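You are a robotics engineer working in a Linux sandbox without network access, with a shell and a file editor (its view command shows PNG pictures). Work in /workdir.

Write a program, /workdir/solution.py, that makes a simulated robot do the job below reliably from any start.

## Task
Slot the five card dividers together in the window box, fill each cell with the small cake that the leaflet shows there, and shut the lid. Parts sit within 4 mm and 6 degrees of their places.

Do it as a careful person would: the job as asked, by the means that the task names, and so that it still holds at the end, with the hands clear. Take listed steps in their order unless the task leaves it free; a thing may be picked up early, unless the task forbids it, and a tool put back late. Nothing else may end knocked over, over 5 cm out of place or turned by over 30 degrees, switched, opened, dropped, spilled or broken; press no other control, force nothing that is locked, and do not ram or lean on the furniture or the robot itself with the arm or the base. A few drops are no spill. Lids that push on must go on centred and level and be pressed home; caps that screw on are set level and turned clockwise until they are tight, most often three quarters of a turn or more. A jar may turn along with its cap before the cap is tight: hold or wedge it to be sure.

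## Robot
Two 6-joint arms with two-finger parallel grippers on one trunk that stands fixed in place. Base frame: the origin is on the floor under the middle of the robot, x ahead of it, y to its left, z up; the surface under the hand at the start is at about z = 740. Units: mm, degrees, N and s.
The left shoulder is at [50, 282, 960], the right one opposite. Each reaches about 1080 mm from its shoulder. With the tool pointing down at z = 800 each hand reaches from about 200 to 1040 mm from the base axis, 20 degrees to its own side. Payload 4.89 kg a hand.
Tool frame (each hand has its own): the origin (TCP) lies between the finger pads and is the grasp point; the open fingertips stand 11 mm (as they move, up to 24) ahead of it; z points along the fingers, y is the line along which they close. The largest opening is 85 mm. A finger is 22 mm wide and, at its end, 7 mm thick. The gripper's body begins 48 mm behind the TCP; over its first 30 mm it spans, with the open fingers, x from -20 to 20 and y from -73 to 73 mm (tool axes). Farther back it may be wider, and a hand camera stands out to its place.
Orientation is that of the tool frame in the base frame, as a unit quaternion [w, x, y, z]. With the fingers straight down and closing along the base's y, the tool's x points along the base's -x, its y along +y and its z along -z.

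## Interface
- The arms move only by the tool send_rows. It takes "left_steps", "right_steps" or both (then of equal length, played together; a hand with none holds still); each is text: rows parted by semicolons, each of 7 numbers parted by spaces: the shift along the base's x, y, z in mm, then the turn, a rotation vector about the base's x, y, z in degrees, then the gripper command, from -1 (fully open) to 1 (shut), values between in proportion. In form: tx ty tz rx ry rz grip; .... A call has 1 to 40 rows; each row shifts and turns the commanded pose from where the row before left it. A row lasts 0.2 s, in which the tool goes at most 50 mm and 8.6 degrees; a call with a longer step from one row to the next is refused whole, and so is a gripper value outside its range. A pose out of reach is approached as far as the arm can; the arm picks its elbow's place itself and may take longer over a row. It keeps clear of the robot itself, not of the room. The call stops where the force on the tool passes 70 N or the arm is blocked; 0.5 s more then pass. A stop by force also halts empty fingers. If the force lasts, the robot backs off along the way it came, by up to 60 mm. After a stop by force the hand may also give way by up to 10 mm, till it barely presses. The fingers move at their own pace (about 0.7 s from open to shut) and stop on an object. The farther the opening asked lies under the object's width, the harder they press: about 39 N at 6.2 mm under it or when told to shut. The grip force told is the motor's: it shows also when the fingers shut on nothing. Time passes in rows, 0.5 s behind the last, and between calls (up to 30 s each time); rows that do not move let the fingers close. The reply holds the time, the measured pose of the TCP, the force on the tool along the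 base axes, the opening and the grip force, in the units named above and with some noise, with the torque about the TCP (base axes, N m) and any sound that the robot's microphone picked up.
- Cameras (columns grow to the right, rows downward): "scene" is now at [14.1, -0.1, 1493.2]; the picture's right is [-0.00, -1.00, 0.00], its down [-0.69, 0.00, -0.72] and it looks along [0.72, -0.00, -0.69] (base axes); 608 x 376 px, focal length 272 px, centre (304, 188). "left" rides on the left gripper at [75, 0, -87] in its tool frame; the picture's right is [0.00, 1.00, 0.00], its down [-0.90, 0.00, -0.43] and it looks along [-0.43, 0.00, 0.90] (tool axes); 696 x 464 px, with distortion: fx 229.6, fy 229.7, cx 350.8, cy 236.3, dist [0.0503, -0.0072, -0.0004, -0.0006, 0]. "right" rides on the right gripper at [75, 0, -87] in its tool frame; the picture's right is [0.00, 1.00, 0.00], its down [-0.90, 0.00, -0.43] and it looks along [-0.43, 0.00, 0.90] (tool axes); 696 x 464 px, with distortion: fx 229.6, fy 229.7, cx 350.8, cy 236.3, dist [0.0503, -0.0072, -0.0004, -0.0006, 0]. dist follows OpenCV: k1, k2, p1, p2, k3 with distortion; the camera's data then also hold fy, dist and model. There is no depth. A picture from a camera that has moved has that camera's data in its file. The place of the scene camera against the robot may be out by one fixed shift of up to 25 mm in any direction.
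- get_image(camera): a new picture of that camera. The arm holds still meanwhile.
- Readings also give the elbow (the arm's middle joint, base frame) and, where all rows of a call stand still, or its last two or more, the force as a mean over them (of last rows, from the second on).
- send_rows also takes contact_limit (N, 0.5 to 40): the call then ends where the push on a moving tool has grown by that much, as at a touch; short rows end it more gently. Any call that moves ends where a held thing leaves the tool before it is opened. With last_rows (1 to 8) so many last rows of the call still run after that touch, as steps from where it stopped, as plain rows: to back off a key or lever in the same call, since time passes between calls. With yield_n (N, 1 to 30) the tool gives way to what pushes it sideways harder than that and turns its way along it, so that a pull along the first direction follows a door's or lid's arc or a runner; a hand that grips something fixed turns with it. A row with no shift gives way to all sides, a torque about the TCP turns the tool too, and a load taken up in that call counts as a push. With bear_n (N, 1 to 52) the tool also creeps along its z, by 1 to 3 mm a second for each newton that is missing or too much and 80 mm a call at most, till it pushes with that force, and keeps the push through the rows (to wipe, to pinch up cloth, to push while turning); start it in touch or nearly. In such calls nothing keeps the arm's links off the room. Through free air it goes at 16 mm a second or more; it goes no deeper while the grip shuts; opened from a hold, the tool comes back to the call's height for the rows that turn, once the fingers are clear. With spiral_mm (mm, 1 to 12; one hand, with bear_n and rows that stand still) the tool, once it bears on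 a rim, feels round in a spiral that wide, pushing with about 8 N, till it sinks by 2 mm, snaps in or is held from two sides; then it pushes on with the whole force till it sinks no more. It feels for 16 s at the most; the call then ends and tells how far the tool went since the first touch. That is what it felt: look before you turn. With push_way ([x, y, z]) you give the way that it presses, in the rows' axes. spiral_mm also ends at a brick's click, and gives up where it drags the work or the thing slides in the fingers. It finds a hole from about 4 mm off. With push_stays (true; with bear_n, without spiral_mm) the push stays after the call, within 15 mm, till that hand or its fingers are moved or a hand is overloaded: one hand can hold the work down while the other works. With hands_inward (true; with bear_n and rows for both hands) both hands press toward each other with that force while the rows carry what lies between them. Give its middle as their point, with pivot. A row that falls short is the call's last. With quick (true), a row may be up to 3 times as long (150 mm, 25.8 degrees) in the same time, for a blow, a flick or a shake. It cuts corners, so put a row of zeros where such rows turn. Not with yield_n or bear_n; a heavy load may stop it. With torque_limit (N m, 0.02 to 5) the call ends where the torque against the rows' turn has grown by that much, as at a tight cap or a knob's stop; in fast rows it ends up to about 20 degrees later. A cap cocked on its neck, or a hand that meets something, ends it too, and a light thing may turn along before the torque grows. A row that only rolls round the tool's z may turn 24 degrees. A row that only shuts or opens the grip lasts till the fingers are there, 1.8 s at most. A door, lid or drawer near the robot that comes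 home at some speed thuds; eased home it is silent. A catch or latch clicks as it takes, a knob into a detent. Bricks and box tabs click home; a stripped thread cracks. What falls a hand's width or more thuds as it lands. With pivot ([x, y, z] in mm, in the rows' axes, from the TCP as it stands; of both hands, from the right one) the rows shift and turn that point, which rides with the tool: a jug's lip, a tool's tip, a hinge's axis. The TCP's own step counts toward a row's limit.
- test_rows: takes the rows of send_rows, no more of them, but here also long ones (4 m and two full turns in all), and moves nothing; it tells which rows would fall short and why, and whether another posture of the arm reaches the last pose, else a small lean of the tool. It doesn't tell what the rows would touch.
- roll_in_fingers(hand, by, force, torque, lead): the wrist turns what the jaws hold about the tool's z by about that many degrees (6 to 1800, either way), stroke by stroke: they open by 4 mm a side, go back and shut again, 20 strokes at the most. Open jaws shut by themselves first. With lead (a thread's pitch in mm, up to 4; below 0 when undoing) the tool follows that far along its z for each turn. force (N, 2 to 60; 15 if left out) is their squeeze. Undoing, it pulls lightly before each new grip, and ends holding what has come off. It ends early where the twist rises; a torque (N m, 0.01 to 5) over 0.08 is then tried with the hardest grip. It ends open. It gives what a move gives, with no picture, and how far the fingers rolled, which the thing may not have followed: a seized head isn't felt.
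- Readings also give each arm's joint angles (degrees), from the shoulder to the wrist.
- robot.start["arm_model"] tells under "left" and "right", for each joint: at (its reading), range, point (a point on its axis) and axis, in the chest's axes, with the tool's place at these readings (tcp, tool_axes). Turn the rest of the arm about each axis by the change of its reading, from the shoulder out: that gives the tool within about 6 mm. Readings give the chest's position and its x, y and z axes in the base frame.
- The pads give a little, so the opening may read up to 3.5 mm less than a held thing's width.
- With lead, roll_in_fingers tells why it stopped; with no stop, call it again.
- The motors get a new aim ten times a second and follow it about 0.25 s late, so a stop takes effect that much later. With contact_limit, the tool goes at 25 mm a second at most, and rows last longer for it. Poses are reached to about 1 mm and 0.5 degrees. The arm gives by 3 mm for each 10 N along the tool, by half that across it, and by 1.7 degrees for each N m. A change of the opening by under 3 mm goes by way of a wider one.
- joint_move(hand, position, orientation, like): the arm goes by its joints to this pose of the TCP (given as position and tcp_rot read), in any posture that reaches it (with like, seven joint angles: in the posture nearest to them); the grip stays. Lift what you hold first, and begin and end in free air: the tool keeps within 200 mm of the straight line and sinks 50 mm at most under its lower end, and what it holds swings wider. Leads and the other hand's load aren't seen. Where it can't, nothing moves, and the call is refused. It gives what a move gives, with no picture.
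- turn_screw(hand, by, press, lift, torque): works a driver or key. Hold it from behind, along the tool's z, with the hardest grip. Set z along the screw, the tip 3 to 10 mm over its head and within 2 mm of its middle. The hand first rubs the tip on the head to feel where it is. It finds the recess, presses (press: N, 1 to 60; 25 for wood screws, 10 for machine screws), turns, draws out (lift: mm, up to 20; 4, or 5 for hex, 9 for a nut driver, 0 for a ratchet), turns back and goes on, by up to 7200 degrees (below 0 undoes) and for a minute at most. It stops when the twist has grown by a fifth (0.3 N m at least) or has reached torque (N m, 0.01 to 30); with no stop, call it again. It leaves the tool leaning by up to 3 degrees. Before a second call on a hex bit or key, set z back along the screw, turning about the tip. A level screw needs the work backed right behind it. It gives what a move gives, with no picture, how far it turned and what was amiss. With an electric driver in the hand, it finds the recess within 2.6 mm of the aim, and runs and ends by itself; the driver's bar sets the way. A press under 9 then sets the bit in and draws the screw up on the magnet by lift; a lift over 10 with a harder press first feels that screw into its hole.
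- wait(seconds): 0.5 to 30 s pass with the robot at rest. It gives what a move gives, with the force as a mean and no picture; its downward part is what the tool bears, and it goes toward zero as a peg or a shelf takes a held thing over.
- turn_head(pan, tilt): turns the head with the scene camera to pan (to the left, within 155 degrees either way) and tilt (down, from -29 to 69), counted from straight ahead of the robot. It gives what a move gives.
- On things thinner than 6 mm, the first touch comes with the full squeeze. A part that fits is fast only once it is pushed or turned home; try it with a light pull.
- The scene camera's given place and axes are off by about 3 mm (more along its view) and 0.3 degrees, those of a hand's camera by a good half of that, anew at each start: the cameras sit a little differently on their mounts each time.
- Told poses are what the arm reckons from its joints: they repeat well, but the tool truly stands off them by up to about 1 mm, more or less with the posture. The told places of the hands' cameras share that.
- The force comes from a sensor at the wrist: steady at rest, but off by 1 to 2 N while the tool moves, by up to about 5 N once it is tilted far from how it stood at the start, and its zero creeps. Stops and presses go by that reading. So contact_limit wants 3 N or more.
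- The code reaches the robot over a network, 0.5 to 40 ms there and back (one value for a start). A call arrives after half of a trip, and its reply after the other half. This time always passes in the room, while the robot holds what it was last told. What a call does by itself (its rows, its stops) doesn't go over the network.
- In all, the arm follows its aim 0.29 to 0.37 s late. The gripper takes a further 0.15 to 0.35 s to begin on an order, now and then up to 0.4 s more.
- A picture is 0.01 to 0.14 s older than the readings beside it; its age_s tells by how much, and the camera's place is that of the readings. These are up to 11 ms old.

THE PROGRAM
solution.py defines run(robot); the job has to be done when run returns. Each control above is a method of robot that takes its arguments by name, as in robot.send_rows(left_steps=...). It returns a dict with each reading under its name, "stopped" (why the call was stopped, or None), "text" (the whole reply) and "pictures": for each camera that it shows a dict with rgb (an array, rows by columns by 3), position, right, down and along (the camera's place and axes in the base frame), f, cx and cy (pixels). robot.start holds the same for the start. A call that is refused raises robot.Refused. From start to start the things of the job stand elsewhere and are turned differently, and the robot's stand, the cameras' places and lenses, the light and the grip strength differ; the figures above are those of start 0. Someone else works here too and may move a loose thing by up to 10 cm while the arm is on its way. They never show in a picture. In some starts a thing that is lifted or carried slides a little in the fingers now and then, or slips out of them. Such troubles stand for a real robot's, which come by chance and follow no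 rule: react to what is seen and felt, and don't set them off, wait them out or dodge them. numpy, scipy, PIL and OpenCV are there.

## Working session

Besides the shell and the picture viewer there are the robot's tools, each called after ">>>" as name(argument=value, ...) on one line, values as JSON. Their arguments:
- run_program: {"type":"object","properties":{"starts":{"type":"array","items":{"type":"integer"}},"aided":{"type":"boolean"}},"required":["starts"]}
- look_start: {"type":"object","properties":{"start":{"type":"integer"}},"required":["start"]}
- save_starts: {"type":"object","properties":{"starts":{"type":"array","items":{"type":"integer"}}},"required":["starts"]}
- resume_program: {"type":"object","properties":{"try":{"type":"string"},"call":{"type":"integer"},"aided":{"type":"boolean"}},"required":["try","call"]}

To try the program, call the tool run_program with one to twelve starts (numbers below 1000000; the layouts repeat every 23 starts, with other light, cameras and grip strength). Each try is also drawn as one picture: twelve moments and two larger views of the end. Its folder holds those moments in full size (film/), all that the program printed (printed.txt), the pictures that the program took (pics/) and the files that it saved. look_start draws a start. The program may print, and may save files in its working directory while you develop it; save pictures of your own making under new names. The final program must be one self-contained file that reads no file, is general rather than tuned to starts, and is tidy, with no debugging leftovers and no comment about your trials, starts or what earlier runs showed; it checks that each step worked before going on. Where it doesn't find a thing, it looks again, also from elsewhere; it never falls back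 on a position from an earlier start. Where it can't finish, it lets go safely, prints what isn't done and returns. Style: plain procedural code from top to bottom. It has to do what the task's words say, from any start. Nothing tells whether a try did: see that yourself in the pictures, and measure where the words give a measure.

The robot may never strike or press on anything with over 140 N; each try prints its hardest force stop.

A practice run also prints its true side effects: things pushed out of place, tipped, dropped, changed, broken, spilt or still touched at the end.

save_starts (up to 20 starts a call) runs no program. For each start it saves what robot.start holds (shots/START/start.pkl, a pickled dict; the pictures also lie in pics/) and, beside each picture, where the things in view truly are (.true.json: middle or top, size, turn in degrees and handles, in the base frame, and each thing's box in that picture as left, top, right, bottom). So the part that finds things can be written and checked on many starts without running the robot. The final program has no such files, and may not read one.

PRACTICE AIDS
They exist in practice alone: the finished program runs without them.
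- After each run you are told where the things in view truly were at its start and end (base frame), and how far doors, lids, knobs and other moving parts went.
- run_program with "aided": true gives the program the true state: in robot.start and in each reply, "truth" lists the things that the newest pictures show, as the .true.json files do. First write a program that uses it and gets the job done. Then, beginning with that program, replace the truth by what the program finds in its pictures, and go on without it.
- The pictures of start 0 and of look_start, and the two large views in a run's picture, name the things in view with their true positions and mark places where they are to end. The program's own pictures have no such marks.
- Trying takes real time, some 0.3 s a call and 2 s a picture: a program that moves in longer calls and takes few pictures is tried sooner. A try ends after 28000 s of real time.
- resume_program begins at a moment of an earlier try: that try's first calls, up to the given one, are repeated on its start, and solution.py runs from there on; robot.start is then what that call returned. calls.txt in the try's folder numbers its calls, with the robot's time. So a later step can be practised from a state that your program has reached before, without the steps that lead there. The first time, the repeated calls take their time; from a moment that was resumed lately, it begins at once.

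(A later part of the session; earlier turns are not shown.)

```bash
cd /workdir; cat dev/p0*.py dev/p1*.py dev/p2*.py dev/p3*.py
```

```text
"""Packs a window box: slots in five card dividers, sets ten small cakes as the leaflet shows, shuts the lid.

Lengths are in mm, angles in degrees, all in the robot's base frame unless said otherwise.
A tool pose is (x, y, z, yaw, pitch): the fingers always close along a level line, yaw turns the tool about the
vertical, and pitch leans it about the closing line (0 is straight down, positive points it away from its camera).
The box frame has x along the box, y toward the hinge and z up from the table's base frame zero.
"""
import cv2
import numpy as np
from scipy import ndimage, optimize
from scipy.spatial.transform import Rotation

TABLE_Z = 740.0
BOARD_Z = TABLE_Z + 12.0
FLOOR_Z = BOARD_Z + 2.5
RIM_Z = BOARD_Z + 46.0
BOARD_HALF = np.array([160.0, 360.0])
BOX_X, BOX_Y, WALL = 152.5, 63.5, 2.5
LID_LENGTH, LID_SKIRT, LID_OPEN = 131.0, 19.0, 127.0
LONG_CARD, SHORT_CARD, CARD_HEIGHT, CARD_THICK = 298.0, 120.0, 28.0, 3.0
SLOTS = (-90.0, -30.0, 30.0, 90.0)
CAKE_HEIGHT, CAKE_RADIUS = 38.0, 21.5
KINDS = ("steamed", "sesame", "coconut", "chocolate", "yam")
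SIDE = {"left": 1.0, "right": -1.0}
OTHER = {"left": "right", "right": "left"}
UP = np.array([0.0, 0.0, 1.0])
RING = np.stack([np.cos(np.arange(24) * np.pi / 12), np.sin(np.arange(24) * np.pi / 12), np.zeros(24)], 1)

state = {}


class Trouble(Exception):
    """A step did not work."""


# ---------------------------------------------------------------- geometry

def turn_z(angle):
    c, s = np.cos(np.radians(angle)), np.sin(np.radians(angle))
    return np.array([[c, -s, 0.0], [s, c, 0.0], [0.0, 0.0, 1.0]])


def heading(angle):
    return turn_z(angle)[:, 0]


def wrap(angle):
    return (angle + 180.0) % 360.0 - 180.0


def to_world(frame, points):
    """Points of a level frame (x, y, yaw) in the base frame."""
    return np.asarray(points, float) @ turn_z(frame[2]).T + [frame[0], frame[1], 0.0]


def to_frame(frame, points):
    return (np.asarray(points, float) - [frame[0], frame[1], 0.0]) @ turn_z(frame[2])


def into_frames(frames, points):
    """The x and y of points (columns) in each of many level frames (rows)."""
    offset = np.asarray(points, float)[None, :, :2] - frames[:, None, :2]
    c, s = np.cos(np.radians(frames[:, 2:])), np.sin(np.radians(frames[:, 2:]))
    return np.stack([c * offset[..., 0] + s * offset[..., 1], c * offset[..., 1] - s * offset[..., 0]], -1)


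def out_of_frames(frames, points):
    """The base frame's x and y of points (columns) that are given in each of many level frames (rows)."""
    x, y = np.asarray(points, float).T[:2]
    c, s = np.cos(np.radians(frames[:, 2:])), np.sin(np.radians(frames[:, 2:]))
    return np.stack([frames[:, :1] + c * x - s * y, frames[:, 1:2] + s * x + c * y], -1)


def outside(points, low, high):
    """How far level points lie outside a rectangle; negative inside it."""
    beyond = np.maximum(np.subtract(low, points), np.subtract(points, high))
    return np.linalg.norm(np.maximum(beyond, 0.0), axis=-1) + np.minimum(beyond.max(-1), 0.0)


def combinations(*choices):
    """Every way to take one of each, as rows."""
    return np.stack(np.meshgrid(*choices, indexing="ij"), -1).reshape(-1, len(choices)).astype(float)


def tool_axes(poses):
    """Rotation matrices, whose columns are the tool's axes, of one tool pose or of many."""
    yaw, pitch = np.radians(np.asarray(poses)[..., 3]), np.radians(np.asarray(poses)[..., 4])
    cy, sy, cp, sp = np.cos(yaw), np.sin(yaw), np.cos(pitch), np.sin(pitch)
    x = np.stack([-cy * cp, -sy * cp, -sp], -1)
    y = np.stack([-sy, cy, 0.0 * cy], -1)
    z = np.stack([cy * sp, sy * sp, -cp], -1)
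    return np.stack([x, y, z], -1)


def raised(pose, height):
    return np.asarray(pose, float) + [0.0, 0.0, height, 0.0, 0.0]


def backed(pose, distance):
    """The pose drawn back along the fingers."""
    pose = np.array(pose, float)
    pose[..., :3] -= tool_axes(pose)[..., 2] * distance
    return pose


def between(waypoints, step=12.0, turn=5.0):
    """Poses along straight lines through the waypoints, the first one included."""
    poses = [np.array(waypoints[:1], float)]
    for a, b in zip(waypoints[:-1], waypoints[1:]):
        change = np.asarray(b, float) - a
        count = int(max(1, np.ceil(np.linalg.norm(change[:3]) / step), np.ceil(np.linalg.norm(change[3:]) / turn)))
        poses.append(a + change * np.linspace(0, 1, count + 1)[1:, None])
    return np.vstack(poses)


# ---------------------------------------------------------------- the arms' reach

SHOULDER_X, SHOULDER_Y, SHOULDER_Z = 60.0, 420.0, 960.0
UPPER_ARM, FOREARM, WRIST_ASIDE, WRIST_LINK, WRIST_TO_TCP = 425.0, 392.0, 134.0, 100.0, 242.0


def arm_shape(hand, poses):
    """How the arm stands at tool poses: spare reach, wrist roll, nearness to a straight wrist, joint places."""
    poses = np.atleast_2d(poses)
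    axes = tool_axes(poses)
    shoulder = np.array([SHOULDER_X, SIDE[hand] * SHOULDER_Y, SHOULDER_Z])
    wrist = poses[:, :3] - WRIST_TO_TCP * axes[:, :, 2]
    away = wrist - shoulder
    radius = np.maximum(np.hypot(away[:, 0], away[:, 1]), WRIST_ASIDE + 1.0)
    swing = np.arctan2(away[:, 1], away[:, 0]) + SIDE[hand] * np.arcsin(WRIST_ASIDE / radius)
    outward = np.stack([np.cos(swing), np.sin(swing), 0.0 * swing], -1)
    across = np.stack([-np.sin(swing), np.cos(swing), 0.0 * swing], -1)
    link = np.cross(axes[:, :, 2], across)
    bend = np.linalg.norm(link, axis=1)
    link /= np.maximum(bend, 1e-6)[:, None]
    inner = wrist - WRIST_LINK * link
    forearm_end = inner + SIDE[hand] * (WRIST_ASIDE - 7.0) * across
    out, up = ((inner - shoulder) * outward).sum(1), inner[:, 2] - SHOULDER_Z
    span = np.hypot(out, up)
    cosine = np.clip((UPPER_ARM ** 2 + span ** 2 - FOREARM ** 2) / (2 * UPPER_ARM * span), -1, 1)
    rise = np.arctan2(up, out) + np.arccos(cosine)
    elbow = shoulder + UPPER_ARM * (np.cos(rise)[:, None] * outward + np.sin(rise)[:, None] * [0, 0, 1.0])
    roll = np.degrees(np.arctan2((axes[:, :, 1] * -link).sum(1), -(axes[:, :, 0] * link).sum(1)))
    roll += 360.0 * np.round((poses[:, 3] - np.degrees(swing) - roll) / 360.0)
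    return {"spare": UPPER_ARM + FOREARM - span, "span": span, "roll": roll, "bend": bend, "link_up": link[:, 2],
            "link_out": (link * outward).sum(1), "wrist": wrist, "inner": inner, "forearm_end": forearm_end,
            "elbow": elbow}


def reachable(hand, poses, spare=6.0):
    shape = arm_shape(hand, poses)
    return ((shape["spare"] > spare) & (shape["span"] > 260.0) & (abs(shape["roll"]) < 166.0)
            & (shape["bend"] > 0.45) & (shape["link_out"] > -0.2))


# ---------------------------------------------------------------- clearance

def tip_lead(width):
    """How far the fingertips stand ahead of the TCP at this opening."""
    return np.sqrt(57.0 ** 2 - (width / 2 - 6.0) ** 2) - 33.0


def hand_balls(width):
    """The hand as balls (x, y, z, radius) in the tool frame."""
    tip, half, balls = tip_lead(width), width / 2, []
    for side in (-1, 1):
        for x in (-7.7, 0.0, 7.7):
            balls += [(x, side * (half + 3.2), tip - back, 3.5) for back in (3.2, 10, 18, 26, 34)]
        for x in (-2.5, 2.5):
            balls += [(x, side * (half + 6), tip - back, 6) for back in (11, 20, 29, 37)]
        for x in (-6.0, 6.0):
            balls += [(x, side * (half + 18), tip - 54, 14), (x, side * (0.5 * half + 36), tip / 2 - 64, 15)]
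        balls += [(0, side * 52, -80, 21), (0, side * 22, -69, 21)]
    balls += [(0, 0, z, 42) for z in (-110, -145, -180)] + [(-42, 0, -105, 24), (48, 0, -115, 22)]
    balls += [(88, y, z, 24) for y in (-10, 10) for z in (-82, -116)]
    return np.array(balls, float)


def block(frame, middle, half, lean=0.0):
    """An obstacle: a cuboid given in a level frame and leaned about that frame's x."""
    axes = turn_z(frame[2]) @ Rotation.from_euler("x", -lean, degrees=True).as_matrix()
    return to_world(frame, middle), axes, np.array(half, float)


def lid_point(x, along, above, angle):
    """A point of the lid in the box frame: so far from the hinge along the lid and so far outside its top."""
    c, s = np.cos(np.radians(angle)), np.sin(np.radians(angle))
    x, along, above = np.broadcast_arrays(x, along, above)
    return np.stack([x, BOX_Y - along * c + above * s, RIM_Z + 1.0 + along * s + above * c], -1)


def lid_blocks(box, angle):
    middle, side = LID_LENGTH / 2, LID_SKIRT / 2
    return [block(box, lid_point(0, middle, 0, angle), (BOX_X + 4, middle, 2), angle),
            block(box, lid_point(0, LID_LENGTH - 1, 1 - side, angle), (BOX_X + 4, 2, side + 1), angle),
            block(box, lid_point(BOX_X + 2, middle, 1 - side, angle), (2, middle, side + 1), angle),
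            block(box, lid_point(-BOX_X - 2, middle, 1 - side, angle), (2, middle, side + 1), angle)]


def wall_blocks(box):
    return [block(box, middle, half) for side in (-1, 1) for middle, half in (
        ((0, side * (BOX_Y - WALL / 2), RIM_Z - 23), (BOX_X, WALL / 2, 23)),
        ((side * (BOX_X - WALL / 2), 0, RIM_Z - 23), (WALL / 2, BOX_Y, 23)))]


def seat(card, box):
    """The frame of a card that sits in the box."""
    return np.array([*to_world(box, (card["slot"], 0, 0))[:2], box[2] + (90.0 if card["length"] == SHORT_CARD else 0)])


def cakes_at(*places):
    return [cake for cake in state["cakes"] if cake["where"] in places]


def cards_at(*places):
    return [card for card in state["cards"] if card["where"] in places]


def cake_blocks(cake, half):
    return [block((*cake["middle"][:2], yaw), (0, 0, cake["middle"][2]), (half, half, half + 2)) for yaw in (0.0, 45.0)]


def box_blocks():
    """The walls of the box and the cards in it."""
    return wall_blocks(state["box"]) + [block(seat(card, state["box"]) + [0, 0, card["skew"]], (0, 0, FLOOR_Z + 14),
                                              (card["length"] / 2, 1.5, 14)) for card in cards_at("box")]


def room_blocks():
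    """The robot's own base, the leaflet and the wall behind the table, and the wall on its left with the door's lever.

    The table stands in that corner, so the walls are reckoned from the board, and kept wide of until it is found.
    """
    corner = (*state["board"][:2], 0.0) if "board" in state else (780.0, -80.0, 0.0)
    return [block(np.zeros(3), (0, 0, 480), (320, 600, 480)), block(corner, (665, 0, 900), (300, 900, 400)),
            block(corner, (-200, 875, 1000), (900, 200, 700)), block(corner, (-300, 660, 1045), (85, 58, 30))]


def obstacles(skip=(), box=None):
    """All that is known to stand on the table, but for the things in skip ("box", "lid", "table" or records)."""
    def kept(thing):
        return not any(thing is other or (isinstance(thing, str) and thing == other) for other in skip)

    blocks = []
    box = state.get("box") if box is None else box
    if kept("table"):
        blocks += room_blocks() + [block(np.zeros(3), (1100, 0, TABLE_Z - 50), (560, 900, 50))]
        if "board" in state:
            blocks.append(block(state["board"], (0, 0, TABLE_Z), (*BOARD_HALF, BOARD_Z - TABLE_Z)))
    if box is not None and kept("box"):
        blocks.append(block(box, (0, 0, RIM_Z - 23), (BOX_X, BOX_Y, 23)))
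    if box is not None and kept("lid"):
        blocks += lid_blocks(box, state["lid"])
    for card in state["cards"]:
        if kept(card) and card["where"] == "rack":
            blocks.append(block(card["frame"], (0, 0, BOARD_Z + 14), (card["length"] / 2, 3, 14)))
        if kept("table") and card["where"] != "rack":
            blocks.append(block(card["frame"], (0, 0, BOARD_Z + 5), (card["length"] / 2, 8, 5)))
    for cake in filter(kept, cakes_at("table", "astray")):
        blocks += cake_blocks(cake, 19.0)
    return blocks


def gaps(points, radii, blocks):
    """Least distance from balls (rows: poses, columns: balls) to the obstacles, for each row."""
    least = np.full(points.shape[0], 1e3)
    low, high = points.min((0, 1)) - 110.0, points.max((0, 1)) + 110.0
    for middle, axes, half in blocks:
        extent = abs(axes) @ half
        if np.any(middle + extent < low) or np.any(middle - extent > high):
            continue
        beyond = abs((points - middle) @ axes) - half
        distance = np.linalg.norm(np.maximum(beyond, 0), axis=-1) + np.minimum(beyond.max(-1), 0)
        least = np.minimum(least, (distance - radii).min(1))
    return least


def clearance(hand, poses, width, blocks, load=None):
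    """Room between the obstacles and the hand, its load (balls in the tool frame) and the wrist, at each pose."""
    poses = np.atleast_2d(poses)
    balls = hand_balls(width) if load is None else np.vstack([hand_balls(width), load])
    points = poses[:, None, :3] + balls[:, :3] @ tool_axes(poses).transpose(0, 2, 1)
    shape = arm_shape(hand, poses)
    wrist, inner, end, elbow = (shape[name] for name in ("wrist", "inner", "forearm_end", "elbow"))
    arm = np.stack([wrist, 1.25 * wrist - 0.25 * inner, inner, (inner + end) / 2, end,
                    *(end + part * (elbow - end) for part in (0.15, 0.3, 0.5, 1.0))], 1)
    radii = np.append(balls[:, 3], [62, 50, 66, 50, 66, 54, 50, 50, 70])
    return gaps(np.concatenate([points, arm], 1), radii, blocks)


def room_along(hand, paths, widths, blocks):
    """The least clearance along each path (rows: paths, columns: poses); -1000 where the arm does not reach."""
    paths = np.asarray(paths, float)
    room = np.full(len(paths), -1e3)
    rows = np.flatnonzero(reachable(hand, paths.reshape(-1, 5), 8.0).reshape(paths.shape[:2]).all(1))
    room[rows] = 1e3
    for column, width in enumerate(np.broadcast_to(widths, paths.shape[1])):
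        rows = rows[room[rows] > 0.0]
        if len(rows):
            room[rows] = np.minimum(room[rows], clearance(hand, paths[rows, column], width, blocks))
    return room


# ---------------------------------------------------------------- moving

def measured(hand):
    """The TCP's place and axes as last read."""
    reading = state["reading"]
    w, x, y, z = reading[hand + "_tcp_rot"]
    return np.array(reading[hand + "_position"], float), Rotation.from_quat([x, y, z, w]).as_matrix()


def take_measured_pose(hand):
    """Notes where the tool stands as the pose from which it goes on, with the yaw that the wrist is wound to."""
    place, axes = measured(hand)
    yaw = np.degrees(np.arctan2(-axes[0, 1], axes[1, 1]))
    pose = np.array([*place, yaw, np.degrees(np.arctan2(axes[:, 2] @ heading(yaw), -axes[2, 2]))])
    pose[3] -= 360.0 * round(arm_shape(hand, pose)["roll"][0] / 360.0)
    state["pose"][hand] = pose


def begin(robot):
    state.clear()
    state.update(robot=robot, reading=robot.start, pose={}, width={}, load={}, held={}, mount={}, white={},
                 lid=LID_OPEN, cards=[], cakes=[], kinds=[])
    for hand in SIDE:
        state["width"][hand] = 85.0
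        state["load"][hand] = state["held"][hand] = None
        state["mount"][hand] = np.zeros(3)
        take_measured_pose(hand)


def send(hand, steps, **options):
    """Plays rows of shifts and turns with the hand's opening. Returns why the robot stopped short, or None."""
    command = float(np.clip(1.0 - state["width"][hand] / 42.5, -1.0, 1.0))
    rows = "; ".join(" ".join("%.4f" % value for value in (*step, command)) for step in steps)
    state["reading"] = state["robot"].send_rows(**{hand + "_steps": rows}, **options)
    return state["reading"]["stopped"]


def rest(hand):
    """Lets a moment pass and reads the hand anew. Returns why the robot stopped short, or None."""
    return send(hand, np.zeros((1, 6)))


def play(hand, poses, **options):
    """One row for each pose. Returns why the robot stopped short, or None."""
    for first in range(0, len(poses), 40):
        (place, axes), steps = measured(hand), []
        for pose in poses[first:first + 40]:
            steps.append([*(pose[:3] - place), *Rotation.from_matrix(tool_axes(pose) @ axes.T).as_rotvec(degrees=True)])
            place, axes = pose[:3], tool_axes(pose)
        stop = send(hand, steps, **options)
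        state["pose"][hand] = np.array(pose, float)
        if not stop and (np.linalg.norm(measured(hand)[0] - place) > 7.0 or np.linalg.norm(measured(hand)[1] - axes) > 0.04):
            stop = "it fell short"
        if stop:
            take_measured_pose(hand)
            return stop
    return None


def grip_force(hand):
    return state["reading"][hand + "_grip_force"]


def opening(hand):
    return state["reading"][hand + "_gripper_width"]


def push_on(hand):
    return np.array(state["reading"][hand + "_contact_force"], float)


def glide(hand, waypoints, step=40.0, turn=6.5):
    """Goes through the waypoints on straight lines; a stop on the way is trouble."""
    poses = between([state["pose"][hand], *waypoints], step, turn)[1:]
    stop = play(hand, poses)
    if stop:
        raise Trouble("the %s hand was stopped: %s" % (hand, stop))


def feel(hand, goal, limit, step=2.0):
    """Creeps to the goal or to a touch. Tells whether it touched."""
    return play(hand, between([state["pose"][hand], goal], step, 1.0)[1:], contact_limit=limit) is not None


def set_opening(hand, width):
    """Moves the fingers and waits till they rest."""
    calm, needed = 0, 2 if width < state["width"][hand] else 1
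    state["width"][hand] = width
    for _ in range(8):
        stop = rest(hand)
        calm = calm + 1 if not stop and (abs(opening(hand) - width) < 1.6 or grip_force(hand) > 0.6) else 0
        if calm == needed:
            break


def within_reach(hand, pose, spare=15.0):
    """The pose, drawn toward the shoulder as far as the arm needs."""
    pose = np.array(pose, float)
    inward = np.array([SHOULDER_X, SIDE[hand] * SHOULDER_Y]) - pose[:2]
    for _ in range(4):
        pose[:2] += inward / np.linalg.norm(inward) * max(0.0, spare - arm_shape(hand, pose)["spare"][0]) * 1.15
    return pose


def ways_round(start, goal):
    """Chains of poses between two of one height that lead round the box and its lid, or in over its front wall."""
    box, ahead = state["box"], -BOX_Y - 50.0
    porch, chains = (to_frame(box, goal[:3])[0], ahead, goal[2]), []
    for side in (-1, 1):
        front, back = [(side * (BOX_X + 100.0), y, goal[2]) for y in (ahead, 240.0)]
        chains += [[front], [back], [back, front], [front, back], [front, porch], [back, front, porch]]
    return [np.column_stack([to_world(box, chain), np.linspace(start[3:], goal[3:], len(chain) + 1)[1:]])
            for chain in [[porch]] + chains]


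def carrying_cost(waypoints):
    """Things are best carried low, by a short way, and as little as can be over the box."""
    places = between(waypoints, 10.0, 1e3)[:, :3]
    over_box = outside(to_frame(state["box"], places)[:, :2], (-BOX_X, -BOX_Y), (BOX_X, BOX_Y)) < 20.0
    return len(places) + 6.0 * over_box.sum() + 0.5 * places[:, 2].max()


def plan_route(hand, start, goal, width, blocks, load=None):
    """Waypoints from start to goal through free air, as low as is safe; None if there are none."""
    ends = clearance(hand, [start, goal], width, blocks, load)

    def spare(waypoints, first, last):
        """The room to spare over a margin that grows from what the two ends have."""
        poses = between(waypoints, 15.0, 6.0)
        if not reachable(hand, poses[1:], 3.0).all():
            return -1e3
        way = np.append(0.0, np.cumsum(np.linalg.norm(np.diff(poses * [1, 1, 1, 2, 2], axis=0), axis=1)))
        room = clearance(hand, poses, width, blocks, load)
        margin = np.minimum(24.0, np.minimum(first + 0.2 * way, last + 0.2 * (way[-1] - way)))
        return np.min(room - margin) if room.min() > min(5.0, ends.min() - 1.0) else -1e3

    def way_up(pose, room, height):
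        rise = max(0.0, height - pose[2])
        tops = [raised(pose, rise), backed(pose, rise / max(0.5, np.cos(np.radians(pose[4]))))]
        tops += [tops[0] + [*(20.0 + 0.4 * rise) * heading(yaw), 0, 0] for yaw in range(0, 360, 45)]
        return best_of([within_reach(hand, top) for top in tops], lambda top: spare([pose, top], room, 24.0))[0]

    def routes():
        yield [goal]
        for height in (830, 860, 890, 930, 970, 1010, 1060, 1120):
            up, down = way_up(start, ends[0], height), way_up(goal, ends[1], height)
            yield [up, down, goal]
            yield [up, *(within_reach(hand, [*via[:4], 0.0], 40.0) for via in (up, down)), down, goal]
            if load is not None and height < 950:
                yield from ([up, *chain, down, goal] for chain in ways_round(up, down))

    choices = routes() if load is None else sorted(routes(), key=lambda route: carrying_cost([start, *route]))
    route, left = best_of(choices, lambda route: spare([start, *route], *ends))
    return route if left > -1e3 else None


def best_of(choices, spare):
    """The first choice with next to no lack of room, else the one that lacks least; and its room to spare."""
    best = (None, -1e9)
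    for choice in choices:
        best = max(best, (choice, spare(choice)), key=lambda pair: pair[1])
        if best[1] > -2.5:
            break
    return best


def rest_pose(hand):
    return np.array([330.0, SIDE[hand] * 400.0, 1140.0, 0.0, 0.0])


def travel(hand, goal, width=None, skip=(), alone=True):
    """Goes to the goal round all known things, with the other hand out of the way."""
    other = OTHER[hand]
    if alone and np.linalg.norm(state["pose"][other] - rest_pose(other)) > 20.0:
        travel(other, rest_pose(other), alone=False)
    start, goal = state["pose"][hand], np.asarray(goal, float)
    widest = state["width"][hand] if width is None else max(width, state["width"][hand])
    route = plan_route(hand, start, goal, widest, obstacles(skip), state["load"][hand])
    if route is None:
        raise Trouble("the %s hand finds no way to %s" % (hand, np.round(goal)))
    if width is not None:
        state["width"][hand] = width
    poses, corner = [], start
    for via in route:
        if np.linalg.norm(via - corner) > 0.01:
            poses += [*between([corner, via], 40.0, 6.8)[1:], via]
        corner = via
    stop = play(hand, poses or [goal])
    if stop:
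        raise Trouble("the %s hand was stopped: %s" % (hand, stop))
    if np.linalg.norm(measured(hand)[0] - goal[:3]) > 1.5:
        glide(hand, [goal, goal])
```

```bash
cd /workdir; cat dev/p4*.py dev/p5*.py
```

```text
# ---------------------------------------------------------------- pictures

def project(view, points):
    """Pixels (column, row) of points; what lies behind the camera or far outside its view goes to (-99, -99)."""
    local = (np.asarray(points, float) - view["place"]) @ view["axes"]
    depth = np.maximum(local[..., 2], 1e-3)
    x, y = local[..., 0] / depth, local[..., 1] / depth
    square = np.minimum(x * x + y * y, 4.0)
    k1, k2, p1, p2, k3 = view["dist"]
    gain = 1.0 + square * (k1 + square * (k2 + square * k3))
    bent = np.stack([x * gain + 2 * p1 * x * y + p2 * (square + 2 * x * x),
                     y * gain + 2 * p2 * x * y + p1 * (square + 2 * y * y)], -1)
    return np.where(square[..., None] < 4.0, bent * view["focal"] + view["centre"], -99.0)


def sample(image, pixels):
    """The image's values between its pixels; zero outside it."""
    flat = np.asarray(pixels, np.float32).reshape(-1, 2)
    grid = np.resize(flat, (len(flat) // 1000 + 1, min(len(flat), 1000), 2))
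    values = cv2.remap(image, grid, None, cv2.INTER_LINEAR)
    return values.reshape(-1, *image.shape[2:])[:len(flat)].reshape(*np.shape(pixels)[:-1], *image.shape[2:])


def rays(view, pixels):
    """Unit directions from the camera through these pixels."""
    (fx, fy), (cx, cy) = view["focal"], view["centre"]
    lens = np.array([[fx, 0, cx], [0, fy, cy], [0, 0, 1.0]])
    flat = cv2.undistortPoints(np.reshape(pixels, (-1, 1, 2)).astype(float), lens, view["dist"])[:, 0]
    directions = np.column_stack([flat, np.ones(len(flat))]) @ view["axes"].T
    return directions / np.linalg.norm(directions, axis=1, keepdims=True)


def outline(view, points):
    """A mask of the convex body with these corners."""
    mask = np.zeros(view["rgb"].shape[:2], np.uint8)
    pixels = project(view, points).reshape(-1, 2)
    pixels = pixels[pixels[:, 0] != -99.0]
    if len(pixels) > 2:
        cv2.fillConvexPoly(mask, cv2.convexHull(np.round(pixels).astype(np.int32)), 1)
    return mask > 0


def make_view(hand, shot, tool, width):
    """A hand camera's picture with its geometry, and a mask of what the gripper leaves free."""
    place, axes = tool
    view = {"hand": hand, "rgb": np.asarray(shot["rgb"], np.float32), "tool": tool, "told": np.array(shot["position"]),
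            "place": np.array(shot["position"]) + axes @ state["mount"][hand], "dist": np.array(shot["dist"], float),
            "axes": np.array([shot["right"], shot["down"], shot["along"]]).T,
            "focal": np.array([shot["f"], shot["fy"]]), "centre": np.array([shot["cx"], shot["cy"]]) - 0.5}
    tip, hidden = tip_lead(width), np.zeros(view["rgb"].shape[:2], bool)
    for side in (-1, 1):
        pad = combinations((-13, 13), side * np.array([width / 2 - 1, width / 2 + 10]), (tip + 1, tip - 40))
        link = combinations((-16, 16), side * np.array([width / 2, width / 2 + 20]), (tip - 30, tip - 45))
        root = combinations((-20, 20), side * np.array([10.0, 76.0]), (-58, -66))
        hidden |= outline(view, place + pad @ axes.T) | outline(view, place + np.vstack([link, root]) @ axes.T)
    hidden[378:] = True
    view["free"] = (~hidden).astype(np.float32)
    view["grey"] = cv2.GaussianBlur(view["rgb"].mean(2) / 170.0, (0, 0), 0.6)
    return view


def edge(start, end, bright, spacing=2.0):
    """Pairs of points along a straight edge: on its bright side and on its dark side."""
    start, end = np.asarray(start, float), np.asarray(end, float)
    points = np.linspace(start, end, max(2, int(np.linalg.norm(end - start) / spacing)))
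    return np.stack([points + bright, points - bright], 1)


def contrast(view, pairs, level=0.2):
    """For each pair of points, how much brighter the first is, levelling off toward 1; 0 where they are hidden."""
    pixels = project(view, pairs)
    grey = sample(view["grey"], pixels)
    step = grey[..., 0] - grey[..., 1]
    return step / (abs(step) + level) * (sample(view["free"], pixels).min(-1) > 0.99)


def climb(score, start, steps, rounds=2, precision=0.02):
    """The nearest peak of a function, found with a simplex whose first steps are given."""
    start, steps = np.asarray(start, float), np.asarray(steps, float)
    best = np.zeros(len(start))
    for size in 0.4 ** np.arange(rounds):
        simplex = best + size * np.vstack([np.zeros(len(start)), np.eye(len(start))])
        best = optimize.minimize(lambda x: -score(start + x * steps), best, method="Nelder-Mead",
                                 options={"initial_simplex": simplex, "xatol": precision, "fatol": 1.0}).x
    return start + best * steps


def calibrate_camera(hand, views):
    """Finds where the camera truly sits, from the edges of the open finger pads, and what white looks like to it."""
    near, far, tip, root, pairs = 9.5, -10.5, 10.3, -24.9, []
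    for side in (-1, 1):
        face, rubber, back = side * 42.5, side * 45.3, side * 50.5
        pairs += [edge((near, rubber, tip - 2), (near, rubber, root + 2), (0, side * 0.45, 0), 1.5),
                  edge((near, rubber + side, root), (near, back - side, root), (0, 0, 0.6), 0.4),
                  edge((near, back, tip - 22), (near, back, root + 2), (0, -side * 0.45, 0), 1.5),
                  edge((near, face + side, tip), (near, back - side, tip), (0, 0, 0.8), 0.4),
                  edge((near - 2, face, tip), (far + 3, face, tip), (0, -side * 0.5, 0), 1.5),
                  edge((far, face, tip - 4), (far, face, root + 4), (0, -side * 0.6, 0), 1.5)]
    view = dict(views[0], grey=np.max([view["grey"] for view in views], 0), free=np.ones_like(views[0]["free"]))
    place, axes = view["tool"]
    pads = place + np.vstack(pairs) @ axes.T

    def score(shift):
        return contrast(dict(view, place=view["told"] + axes @ shift), pads).mean()

    shifts = combinations(np.arange(-5, 6), np.arange(-5, 6), np.arange(-6, 7, 2))
    state["mount"][hand] = climb(score, max(shifts, key=score), [0.7] * 3, 3)
    table, seen = combinations(np.arange(640, 1100, 10), np.arange(-500, 500, 10), [TABLE_Z]), []
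    for view in views:
        view["place"] = view["told"] + view["tool"][1] @ state["mount"][hand]
        pixels = project(view, table)
        seen.append(sample(view["rgb"], pixels)[sample(view["free"], pixels) > 0.99])
    seen = np.vstack(seen)
    seen = seen[seen.sum(1) > np.percentile(seen.sum(1), 30)]
    blueness = seen[:, 2] / (seen[:, 0] + 1.0)
    state["white"][hand] = np.median(seen[abs(blueness / np.percentile(blueness, 75) - 1.0) < 0.2], 0)


def ramp(values, zero, one):
    return np.clip((values - zero) / (one - zero), 0.0, 1.0)


def colour(view, name):
    """For each pixel, how well it has the colour of a kind of cake, of the lid, the board, the cards or white."""
    if "tones" not in view:
        logs = np.log((cv2.GaussianBlur(view["rgb"], (0, 0), 0.6) + 6.0) / (state["white"][view["hand"]] + 6.0))
        view["tones"] = np.float32([logs[..., 0] - logs[..., 1], logs[..., 2] - logs[..., 1], logs.mean(2)])
    if name not in view:
        red, blue, light = view["tones"]
        rules = {
            "steamed": ((red, 0.15, 0.3), (red - blue, 0.06, 0.16), (blue - 0.4 * light, 0.02, 0.14),
                        (blue, -0.08, 0.02), (light + 2.2 * red, -0.25, 0.0)),
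            "sesame": ((-blue - 1.6 * red, 0.06, 0.15), (blue, -0.24, -0.38), (red, 0.07, 0.14)),
            "coconut": ((red, -0.04, -0.18), (blue, -0.12, -0.3)),
            "chocolate": ((light, -0.6, -0.85), (red, 0.1, 0.17), (blue + 0.9 * red, 0.03, 0.12),
                          (blue, 0.16, 0.08), (light + 2.2 * red, 0.0, -0.2)),
            "yam": ((blue, 0.12, 0.3), (blue - red, -0.08, 0.04), (red, 0.04, 0.12)),
            "lid": ((red, -0.02, -0.1), (blue, 0.03, 0.12), (light, -0.25, -0.45)),
            "board": ((blue, -0.15, -0.23), (red, 0.08, 0.15), (-blue - 1.6 * red, 0.15, 0.06)),
            "card": ((blue + 0.9 * red, 0.1, 0.03), (red, 0.1, 0.17), (light, -0.7, -0.95)),
            "white": ((abs(red), 0.14, 0.08), (abs(blue + 0.04), 0.18, 0.1), (light, -0.95, -0.7))}
        view[name] = np.min([ramp(*rule) for rule in rules[name]], 0) * view["free"]
    return view[name]


def share(views, name, points):
    """How much of a colour the views show at these points, as a mean over those that see them."""
    total, count = 0.0, 0.3
    for view in views:
        pixels = project(view, points)
        total, count = total + sample(colour(view, name), pixels), count + sample(view["free"], pixels)
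    return total / count


# ---------------------------------------------------------------- finding the board, the box and the cards

def raster(height, pitch):
    """Points of a level grid over the table."""
    x, y = np.meshgrid(np.arange(560.0, 1150.0, pitch), np.arange(-640.0, 640.0, pitch), indexing="ij")
    return np.stack([x, y, np.full_like(x, height)], -1)


def mean_grey(views, points):
    """The brightness at these points as a mean over the views that see them, the nearer ones counting more."""
    total, count = 0.0, 1e-6
    for view in views:
        pixels = project(view, points)
        weight = sample(view["free"], pixels) * (300.0 / np.linalg.norm(points - view["place"], axis=-1)) ** 3
        total, count = total + weight * sample(view["grey"], pixels), count + weight
    return np.float32(total / count)


def best_place(probes, yaws, pitch):
    """The level frame in which the probes (a map over the raster, points of the frame) add up to the most."""
    margin, best = int(440 / pitch), (-1e9, None)
    padded = [np.pad(np.float32(values), margin) for values, _ in probes]
    rows, columns = probes[0][0].shape
    for yaw in yaws:
        total = np.zeros((rows, columns), np.float32)
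        for values, (_, points) in zip(padded, probes):
            for row, column, _ in np.round(to_world((0, 0, yaw), points) / pitch).astype(int) + margin:
                total += values[row:row + rows, column:column + columns] / len(points)
        if total.max() > best[0]:
            best = (total.max(), np.array([*raster(0, pitch).reshape(-1, 3)[total.argmax(), :2], yaw]))
    return best[1]


def find_board(views):
    """The wooden board's frame, or None."""
    points = raster(BOARD_Z, 3.0)
    wood, square = share(views, "board", points), RING[:, :2] / abs(RING[:, :2]).max(1, keepdims=True)
    inner, outer = (np.pad(square * (BOARD_HALF + margin), ((0, 0), (0, 1))) for margin in (-12.0, 12.0))
    guess = best_place([(wood, inner), (-wood, outer)], np.arange(-10.0, 11.0, 2.0), 3.0)
    near = outside(to_frame(guess, points)[..., :2], -BOARD_HALF, BOARD_HALF) < 25.0
    points = points[ndimage.binary_opening(wood > 0.55, iterations=2) & near]
    if len(points) < 5000:
        return None
    middle, size, yaw = cv2.minAreaRect(np.float32(points[:, :2]))
    return np.array([*middle, yaw - 90.0 * round(yaw / 90.0)]) if np.allclose(sorted(size), 2 * BOARD_HALF, 0, 25) else None


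def rim_pairs():
    """Both edges of the bright top of each wall of the box."""
    pairs = []
    for side in (-1, 1):
        for depth, inward in ((0.0, -1.2), (WALL, 1.2)):
            x, y = side * (BOX_X - depth), side * (BOX_Y - depth)
            pairs += [edge((8 - BOX_X, y, RIM_Z), (BOX_X - 8, y, RIM_Z), (0, side * inward, 0), 6.0),
                      edge((x, 8 - BOX_Y, RIM_Z), (x, BOX_Y - 8, RIM_Z), (side * inward, 0, 0), 3.0)]
    return np.vstack(pairs)


def fit_frame(views, pairs, guess, spread, turn):
    """The level frame near the guess in which the edges show best, and how well they show (0 to 1)."""
    def scores(frames):
        points = np.array([to_world(frame, pairs) for frame in frames])
        far = np.linalg.norm(np.subtract(frames, guess)[:, :2], axis=1) / spread
        return np.mean([contrast(view, points).mean(1) for view in views], 0) - 0.015 * far ** 2

    frame = np.array(guess, float)
    steps = np.arange(-spread, spread + 0.1, 1.0)
    turns = np.arange(-turn, turn + 0.01, 0.5)
    for _ in range(2):
        across = [frame + [*(step * heading(frame[2] + 90)[:2]), change] for step in steps for change in turns]
        frame = across[np.argmax(scores(across))]
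        along = [frame + step * heading(frame[2]) for step in steps]
        frame = along[np.argmax(scores(along))]
        steps, turns = np.arange(-2.0, 2.1, 1.0), np.array([-0.4, 0.0, 0.4])
    frame = climb(lambda frame: scores([frame])[0], frame, (0.7, 0.7, 0.25), 2, 0.05)
    seen = np.mean([sample(view["free"], project(view, to_world(frame, pairs[:, 0]))).mean() for view in views])
    return frame, scores([frame])[0] / max(seen, 0.3)


def facing(views, point, distance):
    """The views that show this point from no farther than that over the table."""
    return [view for view in views if np.hypot(*(view["place"][:2] - point[:2])) < distance
            and sample(view["free"], project(view, [point]))[0] > 0.5]


def find_box(views):
    """The box's frame, from its dark lid frame and then from its rim, or None."""
    lengthwise, probes = np.linspace(-145, 145, 15), []
    for bar in (lid_point(lengthwise, 6.0, 0.0, state["lid"]), lid_point(lengthwise, 126.0, -5.0, state["lid"])):
        probes.append((share(views, "lid", raster(bar[0, 2], 3.0)), bar))
    for along in (40.0, 70.0, 100.0):
        ends = lid_point([-BOX_X, BOX_X], along, -4.0, state["lid"])
        probes.append((0.3 * share(views, "lid", raster(ends[0, 2], 3.0)), ends))
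    probes.append((share(views, "white", raster(RIM_Z, 3.0)), combinations(np.linspace(-140, 140, 5), (-50, 0, 50), [0])))
    guess = best_place(probes, np.arange(-180.0, 180.0, 2.5), 3.0)
    near = facing(views, np.array([*guess[:2], RIM_Z]), 330.0)
    box, quality = fit_frame(near, rim_pairs(), guess, 12.0, 4.0) if near else (None, 0.0)
    return box if quality > 0.1 else None


def card_pairs(length, top, ends=True):
    """Both edges of an upright card's bright top, and the ends of its dark face."""
    pairs = []
    for side in (-1, 1):
        y = side * CARD_THICK / 2
        pairs.append(edge((3 - length / 2, y, top), (length / 2 - 3, y, top), (0, -side * 1.2, 0), length / 30))
        if ends:
            x = side * length / 2
            pairs.append(edge((x, 0, top - 2), (x, 0, top - 20), (side * 1.3, 0, 0), 1.0))
    return np.vstack(pairs)


def find_cards(views):
    """The five dividers in their rack, the long one first, or none."""
    top = BOARD_Z + CARD_HEIGHT
    places = [(0.0, 0.0, LONG_CARD)] + [(-75.0, -38.0 * count, SHORT_CARD) for count in range(1, 5)]
    grey = mean_grey(views, raster(top, 1.5))
    ridges = np.clip((grey - cv2.GaussianBlur(grey, (0, 0), 2.0)) * 15.0, -0.6, 0.6)
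    lines = np.vstack([combinations(np.arange(5 - length / 2, length / 2, 10) + x, [y], [0]) for x, y, length in places])
    faces = share(views, "card", raster(top - 8, 1.5))
    yaws = [state["board"][2] + quarter + change for quarter in (0, 90, 180, -90) for change in (-0.7, 0.0, 0.7)]
    rack, cards = best_place([(ridges + 0.5 * faces, lines)], yaws, 1.5), []
    near = facing(views, to_world(rack, (-75.0, -76.0, top)), 400.0)
    if not near:
        return []
    rack, quality = fit_frame(near, np.vstack([card_pairs(length, top) + [x, y, 0] for x, y, length in places]),
                              rack, 14.0, 1.0)
    for (x, y, length), slot in zip(places, (0.0, *SLOTS)):
        frame = np.array([*to_world(rack, (x, y, 0))[:2], rack[2]])
        cards.append({"frame": frame, "length": length, "slot": slot, "skew": 0.0, "where": "rack"})
    return cards if quality > 0.05 else []


# ---------------------------------------------------------------- reading the leaflet

PRINTED = {"steamed": (0.16, 0.12, -0.06), "sesame": (0.17, -0.37, -0.09), "coconut": (-0.06, 0.0, 0.1),
           "chocolate": (0.04, 0.05, -0.56), "yam": (0.06, 0.26, -0.16)}  # red and blue against green, and light


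def leaflet_panels(view):
    """The dark four-cornered pictures that the view shows at the back of the table, upright and squared up."""
    y, z = np.meshgrid(np.arange(560.0, -560.0, -1.5), np.arange(960.0, 640.0, -1.5))
    x = state["board"][0] + 387.0 + 0.35 * (z - TABLE_Z)
    picture = sample(view["rgb"], project(view, np.stack([x, y, z], -1)))
    grey, panels = cv2.GaussianBlur(picture.mean(2), (0, 0), 1.0), []
    dark = ndimage.binary_fill_holes(grey < 0.66 * ndimage.grey_closing(grey, 71))
    dark = ndimage.binary_opening(dark, np.ones((13, 13)))
    for contour in cv2.findContours(np.uint8(dark), cv2.RETR_EXTERNAL, cv2.CHAIN_APPROX_NONE)[0]:
        contour = np.float32(contour[:, 0])
        corners = contour[np.argmax(contour @ np.array([(-1, -1), (1, -1), (1, 1), (-1, 1)]).T, 0)]
        if max(1500.0, 0.85 * cv2.contourArea(contour)) < cv2.contourArea(corners) < 9000.0:
            warp = cv2.getPerspectiveTransform(corners, np.float32([(0, 0), (155, 0), (155, 68), (0, 68)]))
            panels.append(cv2.warpPerspective(picture, warp, (155, 68)))
    return panels


def read_panel(panel):
    """How badly a picture matches a packed box (hinge at the top), and the kind of cake in each of its cells."""
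    logs = np.log(panel + 6.0) - np.log(np.median(panel, (0, 1)) + 6.0)
    tones = np.stack([logs[..., 0] - logs[..., 1], logs[..., 2] - logs[..., 1], logs.mean(2)], -1)
    cells = np.array([tones[row - 7:row + 8, column - 7:column + 8].mean((0, 1))
                      for column in range(17, 155, 31) for row in (17, 51)])
    misses = np.linalg.norm((cells[:, None] - np.array([PRINTED[kind] for kind in KINDS])) * (1.5, 1, 0.7), axis=-1)
    kinds = [KINDS[index] for index in misses.argmin(1)]
    return misses.min(1).mean() if all(kinds.count(kind) == 2 for kind in KINDS) else 1e3, kinds
```

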